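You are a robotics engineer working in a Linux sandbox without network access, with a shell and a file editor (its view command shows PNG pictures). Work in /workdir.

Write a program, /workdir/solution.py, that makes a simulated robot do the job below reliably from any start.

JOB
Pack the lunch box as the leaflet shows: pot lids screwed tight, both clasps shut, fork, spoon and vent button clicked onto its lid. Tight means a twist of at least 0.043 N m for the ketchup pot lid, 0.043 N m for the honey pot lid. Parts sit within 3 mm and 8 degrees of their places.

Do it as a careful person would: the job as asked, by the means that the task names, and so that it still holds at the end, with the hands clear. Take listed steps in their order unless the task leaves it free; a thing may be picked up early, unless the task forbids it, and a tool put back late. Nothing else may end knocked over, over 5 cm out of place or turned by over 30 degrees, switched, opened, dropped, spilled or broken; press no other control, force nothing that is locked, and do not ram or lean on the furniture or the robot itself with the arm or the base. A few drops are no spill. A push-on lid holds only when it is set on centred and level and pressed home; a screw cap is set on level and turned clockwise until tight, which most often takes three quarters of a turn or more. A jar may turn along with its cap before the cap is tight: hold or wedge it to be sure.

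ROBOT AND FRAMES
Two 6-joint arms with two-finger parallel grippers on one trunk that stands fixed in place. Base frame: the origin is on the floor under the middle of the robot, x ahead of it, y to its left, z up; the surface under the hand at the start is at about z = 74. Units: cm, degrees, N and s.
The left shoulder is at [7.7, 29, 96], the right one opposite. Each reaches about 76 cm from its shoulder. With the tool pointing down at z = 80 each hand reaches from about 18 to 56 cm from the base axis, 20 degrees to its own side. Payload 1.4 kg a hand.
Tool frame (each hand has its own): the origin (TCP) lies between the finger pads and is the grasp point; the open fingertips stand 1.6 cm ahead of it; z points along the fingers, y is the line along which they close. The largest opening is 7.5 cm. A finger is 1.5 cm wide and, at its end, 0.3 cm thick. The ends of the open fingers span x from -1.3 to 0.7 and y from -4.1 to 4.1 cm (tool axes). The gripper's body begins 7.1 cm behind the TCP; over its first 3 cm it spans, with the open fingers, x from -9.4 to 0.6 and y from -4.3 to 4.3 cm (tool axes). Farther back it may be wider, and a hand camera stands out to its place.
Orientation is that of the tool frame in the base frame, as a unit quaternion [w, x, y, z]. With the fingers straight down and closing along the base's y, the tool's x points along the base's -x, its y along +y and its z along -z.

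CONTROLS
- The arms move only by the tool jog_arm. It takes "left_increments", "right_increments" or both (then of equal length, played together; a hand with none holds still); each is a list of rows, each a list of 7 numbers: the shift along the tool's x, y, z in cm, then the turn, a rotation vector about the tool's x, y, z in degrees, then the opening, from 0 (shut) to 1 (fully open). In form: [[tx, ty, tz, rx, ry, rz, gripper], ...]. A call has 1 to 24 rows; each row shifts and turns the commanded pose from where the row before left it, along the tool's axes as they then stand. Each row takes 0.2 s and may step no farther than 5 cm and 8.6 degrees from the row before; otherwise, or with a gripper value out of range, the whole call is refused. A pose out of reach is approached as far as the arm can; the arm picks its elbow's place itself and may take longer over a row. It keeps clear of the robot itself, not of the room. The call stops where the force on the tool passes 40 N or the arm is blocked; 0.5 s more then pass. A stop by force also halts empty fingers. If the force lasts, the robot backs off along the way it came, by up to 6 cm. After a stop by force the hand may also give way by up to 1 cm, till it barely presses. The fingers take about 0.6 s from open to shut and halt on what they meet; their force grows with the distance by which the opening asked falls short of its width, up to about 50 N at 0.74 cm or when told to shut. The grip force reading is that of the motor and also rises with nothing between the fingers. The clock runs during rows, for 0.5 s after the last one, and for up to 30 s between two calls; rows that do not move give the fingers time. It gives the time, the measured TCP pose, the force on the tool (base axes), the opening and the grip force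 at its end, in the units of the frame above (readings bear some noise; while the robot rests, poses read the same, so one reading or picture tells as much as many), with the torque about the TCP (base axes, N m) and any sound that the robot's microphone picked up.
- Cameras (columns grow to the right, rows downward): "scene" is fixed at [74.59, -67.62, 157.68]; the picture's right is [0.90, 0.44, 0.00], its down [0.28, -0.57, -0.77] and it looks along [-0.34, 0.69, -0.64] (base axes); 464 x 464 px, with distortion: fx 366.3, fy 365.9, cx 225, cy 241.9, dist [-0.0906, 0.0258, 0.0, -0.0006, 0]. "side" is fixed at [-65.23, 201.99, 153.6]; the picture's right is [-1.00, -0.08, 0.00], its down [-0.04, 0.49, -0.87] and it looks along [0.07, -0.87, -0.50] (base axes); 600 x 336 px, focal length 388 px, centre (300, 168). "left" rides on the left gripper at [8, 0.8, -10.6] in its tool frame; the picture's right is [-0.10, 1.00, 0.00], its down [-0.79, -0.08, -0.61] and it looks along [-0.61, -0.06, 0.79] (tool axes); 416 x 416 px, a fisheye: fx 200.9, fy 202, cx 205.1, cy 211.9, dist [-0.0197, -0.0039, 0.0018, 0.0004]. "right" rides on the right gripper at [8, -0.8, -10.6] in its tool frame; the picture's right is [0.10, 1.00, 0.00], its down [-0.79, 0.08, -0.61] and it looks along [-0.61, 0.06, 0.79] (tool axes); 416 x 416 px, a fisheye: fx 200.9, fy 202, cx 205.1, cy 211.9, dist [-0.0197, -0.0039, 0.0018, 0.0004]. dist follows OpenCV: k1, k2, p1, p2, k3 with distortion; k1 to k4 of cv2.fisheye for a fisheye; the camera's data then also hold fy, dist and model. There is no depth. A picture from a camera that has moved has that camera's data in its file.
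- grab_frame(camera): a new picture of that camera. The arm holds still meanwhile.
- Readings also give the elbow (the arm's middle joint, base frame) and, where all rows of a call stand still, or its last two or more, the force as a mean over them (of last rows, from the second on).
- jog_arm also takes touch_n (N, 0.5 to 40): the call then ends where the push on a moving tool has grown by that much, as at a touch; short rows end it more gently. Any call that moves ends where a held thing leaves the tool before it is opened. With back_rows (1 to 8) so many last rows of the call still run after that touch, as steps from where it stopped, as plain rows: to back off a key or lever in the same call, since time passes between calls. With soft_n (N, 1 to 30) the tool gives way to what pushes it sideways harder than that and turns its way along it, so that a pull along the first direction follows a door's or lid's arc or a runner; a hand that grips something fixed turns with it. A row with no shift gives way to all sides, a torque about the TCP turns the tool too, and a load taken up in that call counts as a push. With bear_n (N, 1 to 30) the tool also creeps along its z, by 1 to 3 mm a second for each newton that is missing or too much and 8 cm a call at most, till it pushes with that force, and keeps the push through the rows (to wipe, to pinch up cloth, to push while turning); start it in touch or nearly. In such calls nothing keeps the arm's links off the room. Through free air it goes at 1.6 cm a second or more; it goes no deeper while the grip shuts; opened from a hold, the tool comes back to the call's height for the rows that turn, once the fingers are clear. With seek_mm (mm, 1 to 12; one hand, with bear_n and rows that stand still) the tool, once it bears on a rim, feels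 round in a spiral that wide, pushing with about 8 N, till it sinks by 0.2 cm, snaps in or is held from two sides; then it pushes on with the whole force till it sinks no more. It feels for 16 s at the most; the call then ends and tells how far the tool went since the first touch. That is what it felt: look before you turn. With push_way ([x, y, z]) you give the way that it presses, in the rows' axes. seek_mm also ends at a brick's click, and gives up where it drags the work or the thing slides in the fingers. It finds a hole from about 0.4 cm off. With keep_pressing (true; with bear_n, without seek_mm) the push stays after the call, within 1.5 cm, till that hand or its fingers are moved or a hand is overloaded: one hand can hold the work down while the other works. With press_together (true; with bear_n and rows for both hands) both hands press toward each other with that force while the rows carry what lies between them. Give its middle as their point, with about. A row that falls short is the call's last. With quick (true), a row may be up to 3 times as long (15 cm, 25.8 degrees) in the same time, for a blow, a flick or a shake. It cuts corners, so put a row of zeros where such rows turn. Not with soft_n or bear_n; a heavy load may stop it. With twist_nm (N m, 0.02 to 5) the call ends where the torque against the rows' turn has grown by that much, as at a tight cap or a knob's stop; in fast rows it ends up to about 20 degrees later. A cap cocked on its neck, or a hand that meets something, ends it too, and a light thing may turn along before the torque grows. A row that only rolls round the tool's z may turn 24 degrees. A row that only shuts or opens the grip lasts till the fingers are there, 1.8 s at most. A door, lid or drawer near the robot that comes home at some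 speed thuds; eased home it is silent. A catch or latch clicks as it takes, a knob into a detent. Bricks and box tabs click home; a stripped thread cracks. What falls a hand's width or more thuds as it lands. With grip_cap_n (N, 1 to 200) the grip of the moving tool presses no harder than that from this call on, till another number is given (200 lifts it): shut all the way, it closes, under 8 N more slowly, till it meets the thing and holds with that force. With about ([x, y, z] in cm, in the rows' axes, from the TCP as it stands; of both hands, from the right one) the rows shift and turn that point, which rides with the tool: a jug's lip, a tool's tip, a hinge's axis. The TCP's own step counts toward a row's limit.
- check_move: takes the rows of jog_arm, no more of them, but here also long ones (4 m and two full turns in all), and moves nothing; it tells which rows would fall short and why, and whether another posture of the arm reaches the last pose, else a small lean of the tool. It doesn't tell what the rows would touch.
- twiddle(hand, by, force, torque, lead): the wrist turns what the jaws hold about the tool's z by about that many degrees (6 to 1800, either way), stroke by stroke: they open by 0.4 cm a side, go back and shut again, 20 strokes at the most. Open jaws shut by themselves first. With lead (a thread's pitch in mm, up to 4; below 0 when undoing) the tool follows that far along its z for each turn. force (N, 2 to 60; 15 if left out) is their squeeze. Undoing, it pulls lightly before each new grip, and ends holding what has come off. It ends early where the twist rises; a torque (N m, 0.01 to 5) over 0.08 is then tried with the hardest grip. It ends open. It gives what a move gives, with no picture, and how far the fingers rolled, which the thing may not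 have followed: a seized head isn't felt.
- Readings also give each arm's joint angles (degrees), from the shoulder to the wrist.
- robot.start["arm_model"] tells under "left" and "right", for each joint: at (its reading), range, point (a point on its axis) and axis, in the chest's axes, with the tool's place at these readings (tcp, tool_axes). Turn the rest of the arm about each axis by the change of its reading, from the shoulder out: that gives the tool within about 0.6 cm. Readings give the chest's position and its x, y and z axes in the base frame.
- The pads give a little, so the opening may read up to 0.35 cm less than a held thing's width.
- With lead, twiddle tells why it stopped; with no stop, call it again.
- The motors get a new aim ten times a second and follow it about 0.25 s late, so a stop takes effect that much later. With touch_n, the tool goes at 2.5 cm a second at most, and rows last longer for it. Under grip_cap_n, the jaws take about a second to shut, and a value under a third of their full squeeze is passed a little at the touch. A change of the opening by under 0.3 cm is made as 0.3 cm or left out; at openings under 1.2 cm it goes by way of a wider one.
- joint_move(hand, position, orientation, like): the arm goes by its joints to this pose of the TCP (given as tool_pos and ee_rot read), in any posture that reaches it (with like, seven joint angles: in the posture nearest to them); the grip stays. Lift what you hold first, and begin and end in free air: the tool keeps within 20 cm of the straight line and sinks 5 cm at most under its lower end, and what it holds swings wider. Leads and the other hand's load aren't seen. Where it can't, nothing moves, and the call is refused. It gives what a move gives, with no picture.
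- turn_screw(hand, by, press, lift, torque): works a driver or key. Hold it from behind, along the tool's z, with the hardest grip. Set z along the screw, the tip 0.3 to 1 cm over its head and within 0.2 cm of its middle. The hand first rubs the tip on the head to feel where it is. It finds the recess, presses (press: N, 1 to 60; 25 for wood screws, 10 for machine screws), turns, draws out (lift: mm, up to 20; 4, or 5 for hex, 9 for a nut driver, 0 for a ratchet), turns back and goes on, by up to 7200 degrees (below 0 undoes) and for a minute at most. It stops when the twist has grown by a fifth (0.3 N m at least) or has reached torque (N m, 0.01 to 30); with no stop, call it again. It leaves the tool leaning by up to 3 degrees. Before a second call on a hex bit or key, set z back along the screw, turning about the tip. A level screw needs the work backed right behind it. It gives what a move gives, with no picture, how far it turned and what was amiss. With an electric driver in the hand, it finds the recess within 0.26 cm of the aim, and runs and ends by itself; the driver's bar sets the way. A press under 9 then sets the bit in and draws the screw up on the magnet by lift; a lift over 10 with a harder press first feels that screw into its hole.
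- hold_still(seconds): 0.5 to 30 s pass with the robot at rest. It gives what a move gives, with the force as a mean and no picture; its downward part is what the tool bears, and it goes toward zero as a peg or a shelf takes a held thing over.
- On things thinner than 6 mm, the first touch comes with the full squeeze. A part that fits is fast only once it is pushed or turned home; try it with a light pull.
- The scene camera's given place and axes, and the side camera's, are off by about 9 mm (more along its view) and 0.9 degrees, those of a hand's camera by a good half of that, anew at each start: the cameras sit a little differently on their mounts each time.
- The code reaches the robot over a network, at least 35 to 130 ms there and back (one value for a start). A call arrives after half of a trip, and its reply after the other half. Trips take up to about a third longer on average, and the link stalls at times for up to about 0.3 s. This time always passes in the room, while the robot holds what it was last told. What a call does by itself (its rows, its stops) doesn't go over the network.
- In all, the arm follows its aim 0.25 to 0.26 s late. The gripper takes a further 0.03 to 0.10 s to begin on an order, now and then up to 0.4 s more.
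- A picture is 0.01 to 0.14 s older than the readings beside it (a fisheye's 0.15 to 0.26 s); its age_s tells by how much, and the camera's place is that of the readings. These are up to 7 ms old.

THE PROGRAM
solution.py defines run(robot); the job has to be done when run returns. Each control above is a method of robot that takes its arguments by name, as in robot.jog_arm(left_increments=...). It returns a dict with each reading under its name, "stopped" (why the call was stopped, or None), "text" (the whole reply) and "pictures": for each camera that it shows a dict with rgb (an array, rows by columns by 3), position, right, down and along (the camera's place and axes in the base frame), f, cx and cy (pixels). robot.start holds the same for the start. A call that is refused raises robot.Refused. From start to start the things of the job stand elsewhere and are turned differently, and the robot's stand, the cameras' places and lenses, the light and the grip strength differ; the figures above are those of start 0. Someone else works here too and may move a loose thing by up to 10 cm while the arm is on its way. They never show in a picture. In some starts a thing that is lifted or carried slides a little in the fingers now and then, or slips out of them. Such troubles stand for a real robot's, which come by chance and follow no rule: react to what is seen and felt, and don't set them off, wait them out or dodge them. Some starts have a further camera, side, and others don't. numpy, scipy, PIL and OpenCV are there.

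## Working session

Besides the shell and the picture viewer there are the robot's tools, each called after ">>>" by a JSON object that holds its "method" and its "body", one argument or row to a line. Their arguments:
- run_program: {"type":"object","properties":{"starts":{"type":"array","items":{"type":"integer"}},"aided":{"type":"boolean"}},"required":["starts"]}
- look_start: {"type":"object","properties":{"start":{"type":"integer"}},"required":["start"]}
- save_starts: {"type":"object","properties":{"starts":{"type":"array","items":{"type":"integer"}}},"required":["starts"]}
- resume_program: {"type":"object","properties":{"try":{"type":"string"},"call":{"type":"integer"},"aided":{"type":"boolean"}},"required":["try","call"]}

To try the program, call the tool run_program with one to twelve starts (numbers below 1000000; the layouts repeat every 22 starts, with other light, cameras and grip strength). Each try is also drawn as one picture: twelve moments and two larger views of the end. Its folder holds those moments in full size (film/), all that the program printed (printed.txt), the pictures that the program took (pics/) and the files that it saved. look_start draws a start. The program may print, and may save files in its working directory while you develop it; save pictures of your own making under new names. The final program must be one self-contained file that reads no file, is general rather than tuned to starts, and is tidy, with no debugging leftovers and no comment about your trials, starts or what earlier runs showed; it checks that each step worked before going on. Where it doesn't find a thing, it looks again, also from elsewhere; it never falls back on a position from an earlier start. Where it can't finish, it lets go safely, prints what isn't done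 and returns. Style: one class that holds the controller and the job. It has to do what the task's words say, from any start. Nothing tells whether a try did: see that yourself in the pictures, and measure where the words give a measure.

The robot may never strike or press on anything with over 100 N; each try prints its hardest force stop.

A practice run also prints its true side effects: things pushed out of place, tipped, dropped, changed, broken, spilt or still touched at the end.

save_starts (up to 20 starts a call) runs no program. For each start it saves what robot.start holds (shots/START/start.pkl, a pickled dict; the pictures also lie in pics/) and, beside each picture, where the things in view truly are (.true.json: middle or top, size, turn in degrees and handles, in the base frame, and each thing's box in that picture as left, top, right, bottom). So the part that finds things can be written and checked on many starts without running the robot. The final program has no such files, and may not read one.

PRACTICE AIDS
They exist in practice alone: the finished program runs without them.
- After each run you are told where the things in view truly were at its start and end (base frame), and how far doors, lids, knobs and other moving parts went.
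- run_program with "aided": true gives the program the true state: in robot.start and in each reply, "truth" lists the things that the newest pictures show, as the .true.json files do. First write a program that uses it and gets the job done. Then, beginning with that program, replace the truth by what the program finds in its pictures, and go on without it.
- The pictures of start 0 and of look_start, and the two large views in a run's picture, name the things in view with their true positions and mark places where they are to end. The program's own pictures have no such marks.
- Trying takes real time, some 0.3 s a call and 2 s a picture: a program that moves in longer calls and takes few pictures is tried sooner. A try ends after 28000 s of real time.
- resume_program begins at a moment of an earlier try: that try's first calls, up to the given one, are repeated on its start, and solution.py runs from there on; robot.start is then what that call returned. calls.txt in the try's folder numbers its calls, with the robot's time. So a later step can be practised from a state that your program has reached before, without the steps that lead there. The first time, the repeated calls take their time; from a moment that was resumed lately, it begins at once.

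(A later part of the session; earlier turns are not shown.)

```bash
cd /workdir && ls && wc -l src/*.py ex/*.py
```

```text
boxfits.pkl
build.py
cal.pkl
cal0.pkl
cam.py
crop.py
dev.py
dev2.py
ex
lay.py
mounts.pkl
ortho.py
pics
runs
shots
show.py
solution.py
src
start0
t_box.py
t_c.py
t_cal.py
t_cal2.py
t_cal3.py
t_cal4.py
t_circ.py
t_col.py
t_ekf.py
t_f2.py
t_f3.py
t_fing.py
t_fr.py
t_g2.py
t_g3.py
t_g4.py
t_g5.py
t_g6.py
t_g7.py
t_g8.py
t_geo.py
t_k.py
t_kin.py
t_kp.py
t_leaf.py
t_leaf2.py
t_m.py
t_p1.py
t_s1.py
t_s2.py
t_s3.py
t_s4.py
t_s5.py
t_s6.py
t_s7.py
t_t.py
v
v7.pkl
vv.py
  192 src/a_geom.py
  308 src/b_vision.py
  203 src/c_parts.py
  167 src/d_control.py
   44 src/e_see.py
   19 src/f_views.py
   91 src/g_survey.py
   91 src/h_find.py
   64 src/i_plan.py
   98 src/j_handle.py
   71 ex/base.py
   47 ex/e1.py
   29 ex/e2.py
   27 ex/e3.py
   14 ex/e4.py
   12 ex/e5.py
   25 ex/e6.py
   26 ex/e7.py
   36 ex/rec.py
 1564 total
```

```bash
cd /workdir && cat src/a_geom.py src/b_vision.py
```

```text
"""Packs the lunch box as its leaflet shows.

Units are cm, degrees and N.  Poses are 4 x 4 matrices in the base frame.
"""
from functools import lru_cache
from types import SimpleNamespace as Record

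import cv2
import numpy as np
from scipy.optimize import linear_sum_assignment
from scipy.spatial import ConvexHull
from scipy.spatial.transform import Rotation

# ---------------------------------------------------------------- poses

X, Y, Z = np.eye(3)


def rot(vector):
    """Rotation matrix of a rotation vector in degrees."""
    return cv2.Rodrigues(np.radians(np.asarray(vector, float)))[0]


def rotvec(matrix):
    return np.degrees(Rotation.from_matrix(matrix[:3, :3]).as_rotvec())


def pose(position=(0, 0, 0), turn=(0, 0, 0)):
    out = np.eye(4)
    out[:3, :3] = rot(turn) if np.ndim(turn) == 1 else turn
    out[:3, 3] = position
    return out


def inv(T):
    return pose(-T[:3, :3].T @ T[:3, 3], T[:3, :3].T)


def carry(T, points):
    return np.asarray(points, float) @ T[:3, :3].T + T[:3, 3]


def nudged(T, step):
    """T shifted by step[:3] and turned about its own origin by step[3:], in base axes."""
    step = np.asarray(step, float)
    return pose(T[:3, 3] + step[:3], rot(step[3:]) @ T[:3, :3])


def moved(T, shift):
    return pose(T[:3, 3] + shift, T[:3, :3])


def gap(A, B):
    """The step that nudges B into A."""
    return np.r_[A[:3, 3] - B[:3, 3], rotvec(A[:3, :3] @ B[:3, :3].T)]


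def between(A, B, part):
    return nudged(A, gap(B, A) * part)


def heading(T):
    return np.degrees(np.arctan2(T[1, 0], T[0, 0]))


def lean(T):
    return np.degrees(np.arccos(np.clip(T[2, 2], -1, 1)))


def wrapped(angle, period=360):
    return (angle + period / 2) % period - period / 2


def norm(v):
    return np.linalg.norm(v, axis=-1)


def unit(v):
    return v / np.maximum(norm(v), 1e-9)[..., None]


# ---------------------------------------------------------------- the arms

SIDE = {"left": 1, "right": -1}
DOWN = np.diag([-1.0, 1.0, -1.0])
WRIST_TO_TCP = np.array([4.4, 0, 16.63])
UPPER_ARM, FOREARM, WRIST_LINK = 26.4, np.array([24.5, 0, 6.0]), 7.4
JOINT_LOW = np.array([-148, -88, 22, -88, 2, -118])
JOINT_HIGH = np.array([173, 118, 175, 88, 178, 118])


def tool_axes(yaw=0.0, pitch=0.0):
    """Fingers down, then swung away from the camera by pitch and turned by yaw."""
    return rot(yaw * Z) @ rot(-pitch * Y) @ DOWN


def chain(hand, q):
    """Place and axis of each joint, and the tool's pose."""
    s = SIDE[hand]
    links = (((6, 30 * s, 96), -s * Z, q[0]), ((2, 0, 0), Y, q[1]),
             (UPPER_ARM * Z, Y, q[2] - 90), (FOREARM, Y, q[3] - 90),
             (-WRIST_LINK * Z, s * X, q[4] - 90), ((0, 0, 0), s * Z, q[5]))
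    T, places, axes = np.eye(4), [], []
    for offset, axis, angle in links:
        T = T @ pose(offset, axis * angle)
        places.append(T[:3, 3])
        axes.append(T[:3, :3] @ axis)
    return np.array(places), np.array(axes), T @ pose(DOWN @ WRIST_TO_TCP, DOWN)


def forward(hand, q):
    return chain(hand, q)[2]


def inverse(hand, T):
    """Joint angles of a tool pose, elbow up; None beyond the arm's length."""
    s = SIDE[hand]
    wrist = carry(T, -WRIST_TO_TCP) - (6, 30 * s, 96)
    swing = np.arctan2(wrist[1], wrist[0])
    M = rot(-np.degrees(swing) * Z) @ T[:3, :3] @ DOWN
    pitch, side = np.arctan2(M[0, 2], M[2, 2]), -np.arcsin(np.clip(M[1, 2], -1, 1))
    roll = np.arctan2(M[1, 0], M[1, 1])
    out = np.hypot(wrist[0], wrist[1]) - 2 + WRIST_LINK * np.sin(pitch)
    up = wrist[2] + WRIST_LINK * np.cos(pitch)
    fore = norm(FOREARM)
    cosine = (out ** 2 + up ** 2 - UPPER_ARM ** 2 - fore ** 2) / (2 * UPPER_ARM * fore)
    if abs(cosine) > 1:
        return None
    bend = np.arccos(cosine)
    shoulder = np.arctan2(out, up) - np.arctan2(fore * np.sin(bend), UPPER_ARM + fore * cosine)
    elbow = bend + np.arctan2(FOREARM[2], FOREARM[0])
    return np.degrees([-s * swing, shoulder, elbow, pitch - shoulder - elbow + np.pi,
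                       np.pi / 2 + s * side, s * roll])


# What sets the true tool apart from the read one, as rows of six: the joints' zero errors, their
# sag per N m, their slack, a nudge of the shoulder and a nudge of the tool.
ERRORS_MEAN = np.array([[0] * 6, [0, 0.07, 0, 0.4, 0.7, 0], [-0.14, -0.03, 0, -0.02, -0.07, -0.04],
                        [0, 0, 0, 0, -0.55, 0], [0, 0, -0.08, 0.15, -0.5, 0]])
ERRORS_SPREAD = np.array([[0.8, 1.4, 1.4, 1.8, 1.8, 1.8], [0.01, 0.04, 0.08, 0.25, 0.4, 0.1], [0.04] * 6,
                          [0.15, 0.15, 0.15, 0.25, 0.3, 0.05], [0.05, 0.05, 0.08, 0.2, 0.2, 0.1]])
LINK_MASSES = np.array([0, 1.4, 1.0, 0.47, 0.4, 0.7])
JOINT_PLAY = np.array([0.25, 0.7, 0.45, 0.38, 0.42, 0.42])  # how far friction holds a joint behind its aim
STIFFNESS = np.array([1.4, 1.4, 1.4, 0.175, 0.175, 0.175])  # N m per degree
READING_NOISE = np.array([0.012, 0.012, 0.012, 0.04, 0.04, 0.04])


def jacobian(hand, q):
    """How the tool is nudged by one degree of each joint."""
    places, axes, T = chain(hand, q)
    return np.c_[np.cross(np.radians(axes), T[:3, 3] - places), axes].T


def gravity_torques(hand, q):
    places, axes, T = chain(hand, q)
    middles = np.r_[(places[:4] + places[1:5]) / 2, [places[4], carry(T, (-4.4, 0, -10))]]
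    beyond = np.triu(np.ones((6, 6))) * LINK_MASSES
    moments = beyond @ middles - beyond.sum(1)[:, None] * places
    return 0.0981 * np.sum(np.cross(moments, -Z) * axes, 1)


def shoulder_nudge(hand, step):
    shoulder = pose((6, 30 * SIDE[hand], 96))
    return nudged(shoulder, step) @ inv(shoulder)


def true_tool(hand, q, way, errors):
    """Where the tool really is at joint readings q, which were last driven the given way."""
    zero, sag, slack, shoulder, tool = errors
    links = q + zero + sag * gravity_torques(hand, q + zero) + slack * way
    return shoulder_nudge(hand, shoulder) @ forward(hand, links) @ pose(tool[:3], tool[3:])


def true_joints(hand, T, errors):
    """The joint readings that really bring the tool to T, leaving the slack aside."""
    zero, sag, _, shoulder, tool = errors
    links = inverse(hand, inv(shoulder_nudge(hand, shoulder)) @ T @ inv(pose(tool[:3], tool[3:])))
    return None if links is None else links - zero - sag * gravity_torques(hand, links)


def shifted_origin(lever):
    """Turns a nudge of a frame into the same motion of a frame that lies `lever` farther on."""
    out = np.eye(6)
    out[:3, 3:] = np.radians(np.cross(np.eye(3), lever).T)
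    return out


def error_slopes(hand, q, way):
    """How the tool is nudged by each of the arm's errors."""
    J, T = jacobian(hand, q), forward(hand, q)
    return np.c_[J, J * gravity_torques(hand, q), J * way,
                 shifted_origin(T[:3, 3] - (6, 30 * SIDE[hand], 96)), np.kron(np.eye(2), T[:3, :3])]
# ---------------------------------------------------------------- solids


def solid(points, colour=None, alike=None):
    """A convex solid: its planes, and its edges with the faces at their sides.

    Solids that are `alike` in colour do not show against each other.
    """
    points = np.asarray(points, float)
    hull = ConvexHull(points)
    faces = np.repeat(np.arange(len(hull.simplices)), 3)
    others = hull.neighbors.ravel()
    ends = np.stack([np.roll(hull.simplices, k, 1).ravel() for k in (1, 2)], 1)
    bent = np.sum(hull.equations[faces, :3] * hull.equations[others, :3], 1) < 1 - 1e-7
    keep = bent & (faces < others)
    middle = (points.min(0) + points.max(0)) / 2
    return Record(points=points[hull.vertices], ends=points[ends[keep]], colour=colour, alike=alike or colour,
                  sides=hull.equations[np.stack([faces[keep], others[keep]], 1)],
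                  planes=np.unique(hull.equations.round(4), axis=0),
                  middle=middle, radius=norm(points - middle).max())


def slab(size, at=(0, 0, 0), corner=0.0, edge=0.0):
    """Points of a block about `at`, with rounded upright corners and rounded rims."""
    half, out = np.array(size) / 2, []
    corner = max(corner, edge)
    for a in np.radians([0, 45, 90] if edge else [0]):
        inset, z = edge * (1 - np.cos(a)), half[2] - edge * (1 - np.sin(a))
        for b in np.radians(np.linspace(0, 90, 5 if corner > 0.3 else 3) if corner else [0]):
            p = half[:2] - corner + (corner - inset) * np.array([np.cos(b), np.sin(b)])
            out += [(i * p[0], j * p[1], k * z) for i in (-1, 1) for j in (-1, 1) for k in (-1, 1)]
    return np.array(out) + at


def lathe(profile, at=(0, 0, 0), stretch=1.0, count=32):
    """Points of a round body from (radius, height) pairs; stretch makes it oval along x."""
    a = np.arange(count) * 2 * np.pi / count
    grow = 2 / (1 + np.cos(np.pi / count))
    return np.concatenate([np.c_[r * grow * stretch * np.cos(a), r * grow * np.sin(a), z + 0 * a]
                           for r, z in profile]) + at


def entry(body, T, origin, directions):
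    """How far along each ray the solid at pose T begins; infinite where it is missed."""
    start = T[:3, :3].T @ (origin - T[:3, 3])
    rays = directions @ T[:3, :3]
    out = np.full(len(rays), np.inf)
    to_middle = body.middle - start
    along = rays @ to_middle
    near = (to_middle @ to_middle - along ** 2 < body.radius ** 2) & (along > -body.radius)
    if near.any():
        slope = rays[near] @ body.planes[:, :3].T
        t = -(body.planes[:, :3] @ start + body.planes[:, 3]) / np.where(slope == 0, 1e-12, slope)
        first = np.where(slope < 0, t, -np.inf).max(1)
        last = np.where(slope >= 0, t, np.inf).min(1)
        out[near] = np.where((first < last) & (last > 0), first, np.inf)
    return out


# ---------------------------------------------------------------- pictures

# Hue, its leeway, and the saturations between which a pixel begins to count.
COLOURS = {"teal": (183, 17, 0.16, 0.36), "green": (122, 32, 0.12, 0.28),
           "blue": (217, 14, 0.18, 0.36), "purple": (268, 24, 0.16, 0.32),
           "pink": (341, 15, 0.2, 0.38), "red": (4, 12, 0.28, 0.5),
           "orange": (21, 9, 0.38, 0.55), "amber": (41, 14, 0.42, 0.62),
           "yellow": (47, 17, 0.26, 0.44), "cream": (50, 13, 0.18, 0.32)}


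def make_view(picture, T, gains=(1, 1, 1)):
    """A fisheye picture, taken from camera pose T, with what the fitting needs of it."""
    rgb = picture["rgb"].astype(np.float32) * np.float32(gains)
    soft = cv2.GaussianBlur(rgb, (0, 0), 0.7)
    rows, columns = np.indices(rgb.shape[:2])
    centre = np.array([picture["cx"], picture["cy"]], float)
    return Record(T=T, f=np.array([picture["f"], picture["fy"]], float), centre=centre,
                  dist=np.array(picture["dist"], float), rgb=rgb, soft=soft, tints={},
                  hsv=cv2.cvtColor(soft / 255, cv2.COLOR_RGB2HSV),
                  mix=cv2.cvtColor(rgb, cv2.COLOR_RGB2YCrCb) * np.float32([0.3, 1, 1]),
                  valid=np.hypot(columns - centre[0], rows - centre[1]) < 1.07 * picture["f"],
                  blockers=[])


def reframed(view, G):
    """The same picture with everything moved by G."""
    return Record(**{**vars(view), "T": G @ view.T, "blockers": [(b, G @ T) for b, T in view.blockers]})


def stretch(view, angle):
    k, a2 = view.dist, angle ** 2
    return 1 + a2 * (k[0] + a2 * (k[1] + a2 * (k[2] + a2 * k[3])))


def project(view, points):
    local = (points - view.T[:3, 3]) @ view.T[:3, :3]
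    off = np.maximum(norm(local[..., :2]), 1e-9)
    angle = np.arctan2(off, local[..., 2])
    return local[..., :2] * (angle * stretch(view, angle) / off)[..., None] * view.f + view.centre


def sight(view, pixels):
    """Unit directions, in base axes, that the pixels look along."""
    flat = (np.asarray(pixels, float) - view.centre) / view.f
    angle = bent = np.maximum(norm(flat), 1e-9)
    for _ in range(4):
        angle = bent / stretch(view, angle)
    local = np.concatenate([flat * (np.sin(angle) / bent)[..., None], np.cos(angle)[..., None]], -1)
    return local @ view.T[:3, :3].T


def at_height(view, pixels, z):
    way = sight(view, pixels)
    return view.T[:3, 3] + way * ((z - view.T[2, 3]) / np.minimum(way[..., 2], -1e-3))[..., None]


def sample(image, pixels):
    grid = np.ascontiguousarray(pixels, np.float32).reshape(len(pixels), -1, 2)
    out = cv2.remap(image, grid, None, cv2.INTER_LINEAR, borderMode=cv2.BORDER_REPLICATE)
    return out.reshape(pixels.shape[:-1] + image.shape[2:])


def in_picture(view, pixels):
    size = np.array(view.valid.shape[::-1])
    index = np.clip(np.rint(pixels), 0, size - 1).astype(int)
    return view.valid[index[..., 1], index[..., 0]] & ((pixels > 2) & (pixels < size - 3)).all(-1)


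def ramp(x, low, high):
    return np.clip((x - low) / (high - low), 0, 1)


def tint(view, colour):
    """How well each pixel has this colour, from 0 to 1."""
    if colour not in view.tints:
        hue, saturation, value = cv2.split(view.hsv)
        if colour == "dark":
            match = (1 - ramp(value, 0.2, 0.5)) * (1 - ramp(saturation * value, 0.08, 0.2))
        elif colour == "white":
            around = cv2.medianBlur(np.uint8(np.clip(value[::4, ::4], 0, 1) * 255), 25) / np.float32(255)
            around = cv2.resize(around, value.shape[::-1])
            match = ramp(value / (around + 0.02), 1.0, 1.3) * (1 - ramp(saturation, 0.22, 0.36))
        else:
            middle, leeway, low, high = COLOURS[colour]
            match = (1 - ramp(np.abs(wrapped(hue - middle)), 0.8 * leeway, 1.5 * leeway)) \
                * ramp(saturation, low, high) * ramp(saturation * value, 0.03, 0.07)
            if colour in ("yellow", "cream"):  # pale tops burn out
                match = np.minimum(match + ramp(value, 0.88, 0.96) * ramp(tint(view, "white"), 0.15, 0.5), 1)
        view.tints[colour] = match.astype(np.float32)
    return view.tints[colour]


# ---------------------------------------------------------------- maps of the table

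MAP_CORNER, MAP_CELL, MAP_SHAPE = np.array([14.0, -66.0]), 0.25, (272, 512)


def cell_places(cells):
    return MAP_CORNER + MAP_CELL * np.asarray(cells, float)


def unhidden(view):
    """1 where a pixel shows the room, 0 where it shows a known thing in the way."""
    pixels = np.indices(np.array(view.valid.shape) // 4)[::-1].reshape(2, -1).T * 4 + 1.5
    rays = sight(view, pixels)
    hit = np.min([entry(body, T, view.T[:3, 3], rays) for body, T in view.blockers], 0) < np.inf
    hit = cv2.dilate(np.uint8(hit.reshape(len(view.valid) // 4, -1)), np.ones((3, 3)))
    return np.float32(view.valid & (cv2.resize(hit, view.valid.shape[::-1]) == 0))


def mapper(views, z):
    """Gives a function that averages one image of each view over the level plane at z."""
    plane = np.dstack([cell_places(np.indices(MAP_SHAPE).transpose(1, 2, 0)), np.full(MAP_SHAPE, z)])
    layers = []
    for view in views:
        pixels, ray = np.float32(project(view, plane)), plane - view.T[:3, 3]
        layers.append((pixels, np.float32(sample(unhidden(view), pixels) * in_picture(view, pixels)
                                          * (ray[..., 2] / norm(ray) ** 2 * 30) ** 2)))
    total = sum(weight for _, weight in layers) + 0.01
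    return lambda image: sum(sample(image(view), pixels) * weight for view, (pixels, weight) in zip(views, layers)) / total


def largest_patch(mask):
    """Middle, heading, length and breadth of the rectangle around a map's largest patch."""
    count, labels, stats, _ = cv2.connectedComponentsWithStats(np.uint8(mask))
    if count < 2:
        return None
    cells = np.argwhere(labels == 1 + np.argmax(stats[1:, cv2.CC_STAT_AREA]))
    middle, size, angle = cv2.minAreaRect(np.float32(cell_places(cells)))
    return np.array(middle), angle + 90 * (size[1] > size[0]), max(size), min(size)


# ---------------------------------------------------------------- fitting outlines


def outline(view, bodies, T, spacing=2.5, margin=2.0):
    """Points on the bodies' outline that nothing hides, with their pixels and outward normals.

    A body without a colour gives no outline and only hides the others.
    """
    eye = view.T[:3, 3]
    local_eye = T[:3, :3].T @ (eye - T[:3, 3])
    points, outward, owner = [], [], []
    for index, body in enumerate(bodies):
        facing = body.sides[..., :3] @ local_eye + body.sides[..., 3] > 0
        shown = facing[:, 0] != facing[:, 1]
        if not body.colour or not shown.any():
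            continue
        ends = body.ends[shown]
        a, b = unit(ends[:, 0] - local_eye), unit(ends[:, 1] - local_eye)
        normal = unit(np.cross(a, b))
        normal *= np.sign(np.sum(normal * body.sides[shown, :, :3].sum(1), 1))[:, None]
        length = np.r_[0, np.cumsum(norm(a - b))] * view.f[0]
        steps = np.arange(spacing / 2, length[-1], spacing)
        edge = np.searchsorted(length, steps) - 1
        part = (steps - length[edge]) / (length[edge + 1] - length[edge])
        points.append(ends[edge, 0] + part[:, None] * (ends[edge, 1] - ends[edge, 0]))
        outward.append(normal[edge])
        owner.append(np.full(len(edge), index))
    if not points:
        return None
    points, owner = carry(T, np.concatenate(points)), np.concatenate(owner)
    outward = np.concatenate(outward) @ T[:3, :3].T
    pixels, distance = project(view, points), norm(points - eye)
    along = project(view, points + 0.01 * np.cross(outward, unit(points - eye))) - pixels
    normals = unit(along[:, ::-1] * (1, -1))
    normals *= np.sign(np.sum(normals * (project(view, points + 0.01 * outward) - pixels), 1))[:, None]
    keep = in_picture(view, pixels + 3 * normals) & in_picture(view, pixels - 3 * normals)
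    if keep.sum() < 3:
        return None
    points, pixels, normals, distance, owner = (v[keep] for v in (points, pixels, normals, distance, owner))
    outer, inner = sight(view, pixels + margin * normals), sight(view, pixels - margin * normals)
    colours = np.array([body.colour or "" for body in bodies])[owner]
    alike = np.array([body.alike or "" for body in bodies])[owner]
    keep = np.ones(len(points), bool)
    for index, body in enumerate(bodies if len(bodies) > 1 else ()):
        reach = entry(body, T, eye, outer)
        hides = (reach < distance - 0.6) | ((alike == body.alike) & (reach < np.inf))
        keep &= ~(hides & (owner != index))
    for body, place in view.blockers:
        reach = entry(body, place, eye, np.r_[outer, inner]).reshape(2, -1)
        keep &= (reach.min(0) > distance - 0.1) & ((alike != body.alike) | (reach[0] == np.inf))
    if keep.sum() < 3:
        return None
    return Record(points=points[keep], pixels=pixels[keep], normals=normals[keep], colours=colours[keep])


def find_edges(view, line, reach):
    """Where, along each normal, the picture shows the outline, and how clearly."""
    fine = reach <= 3
    step = 0.5 if fine else 1.0
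    offsets = np.arange(-reach - 3, reach + 3.01, step)
    grid = line.pixels[:, None] + offsets[:, None] * line.normals[:, None]
    match = np.zeros(grid.shape[:2], np.float32)
    for colour in set(line.colours):
        match[line.colours == colour] = sample(tint(view, colour), grid[line.colours == colour])
    pad = int(3 / step)
    total = np.cumsum(np.pad(match, ((0, 0), (1, 0))), 1)
    index = np.arange(pad, len(offsets) - pad)
    drop = (total[:, index] - total[:, index - pad] - total[:, index + pad + 1] + total[:, index + 1]) / pad
    mix = sample(view.mix, grid)
    change = mix[:, index - 1] + mix[:, index - 2] - mix[:, index + 1] - mix[:, index + 2]
    score = norm(change)
    for colour, sign in (("dark", -2), ("white", 2)):
        score[line.colours == colour] = sign * change[line.colours == colour, :, 0]
    score = np.maximum(score if fine else drop, 0) * in_picture(view, grid[:, index])
    best = np.argmax(score * (1 - 0.4 * (offsets[index] / reach) ** 2), 1).clip(1, len(index) - 2)
    rows = np.arange(len(best))
    for _ in range(2):
        best = (best + np.argmax([score[rows, best + k] for k in (-1, 0, 1)], 0) - 1).clip(1, len(index) - 2)
    before, peak, after = (score[rows, best + k] for k in (-1, 0, 1))
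    shift = np.clip(0.5 * (before - after) / np.minimum(before - 2 * peak + after, -1e-6), -1, 1)
    weight = ramp(peak, 4, 16) * ramp(drop[rows, best], -0.05, 0.3) if fine else ramp(peak, 0.1, 0.6)
    return offsets[index][best] + shift * step, weight * (peak >= np.maximum(before, after))


def slopes(view, line, T):
    """How far the outline moves outward, in pixels, with each way of nudging pose T."""
    by_shift = np.stack([np.sum((project(view, line.points + 0.01 * axis) - line.pixels) * line.normals, 1)
                         for axis in (X, Y, Z)], 1) / 0.01
    return np.c_[by_shift, np.radians(np.cross(line.points - T[:3, 3], by_shift))]


def fit(sights, T, spread, reaches=(10, 6, 3, 2, 2), prior=None):
    """Moves bodies from pose T until their outline lies on the pictures' edges.

    sights are pairs of a view and the bodies; spread is how far the pose may be from the prior
    (six numbers, or a covariance).  The result tells the pose and how much of the outline was met.
    """
    prior = T if prior is None else prior
    belief = np.linalg.inv(spread) if np.ndim(spread) == 2 else np.diag(1 / np.square(spread))
    out = Record(T=T, cov=np.linalg.inv(belief), weight=np.zeros((6, 6)), support=0.0, count=0, miss=np.inf)
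    for reach in reaches:
        lines = [(view, outline(view, bodies, out.T, 2.5 if reach <= 3 else 4.0)) for view, bodies in sights]
        terms = [(slopes(view, line, out.T), *find_edges(view, line, reach)) for view, line in lines if line]
        if not terms:
            return out
        slope, error, weight = map(np.concatenate, zip(*terms))
        step, off = np.zeros(6), gap(out.T, prior)
        noise = 0.7 if reach <= 3 else 0.4 * reach
        for width in (1.0 * reach, 0.5 * reach, 0.3 * reach, 0.25 * reach):
            trust = weight / (1 + ((error - slope @ step) / max(width, 0.8)) ** 2) ** 2 / noise ** 2
            normal = slope.T @ (slope * trust[:, None])
            step = np.linalg.solve(normal + belief, slope.T @ (trust * error) - belief @ off)
        left = np.abs(error - slope @ step)
        met = weight * (left < 1.2)
        out = Record(T=nudged(out.T, step), cov=np.linalg.inv(normal + belief), weight=normal, support=met.mean(),
                     count=met.sum(), miss=np.sqrt(met @ left ** 2 / max(met.sum(), 1e-6)))
    return out
```

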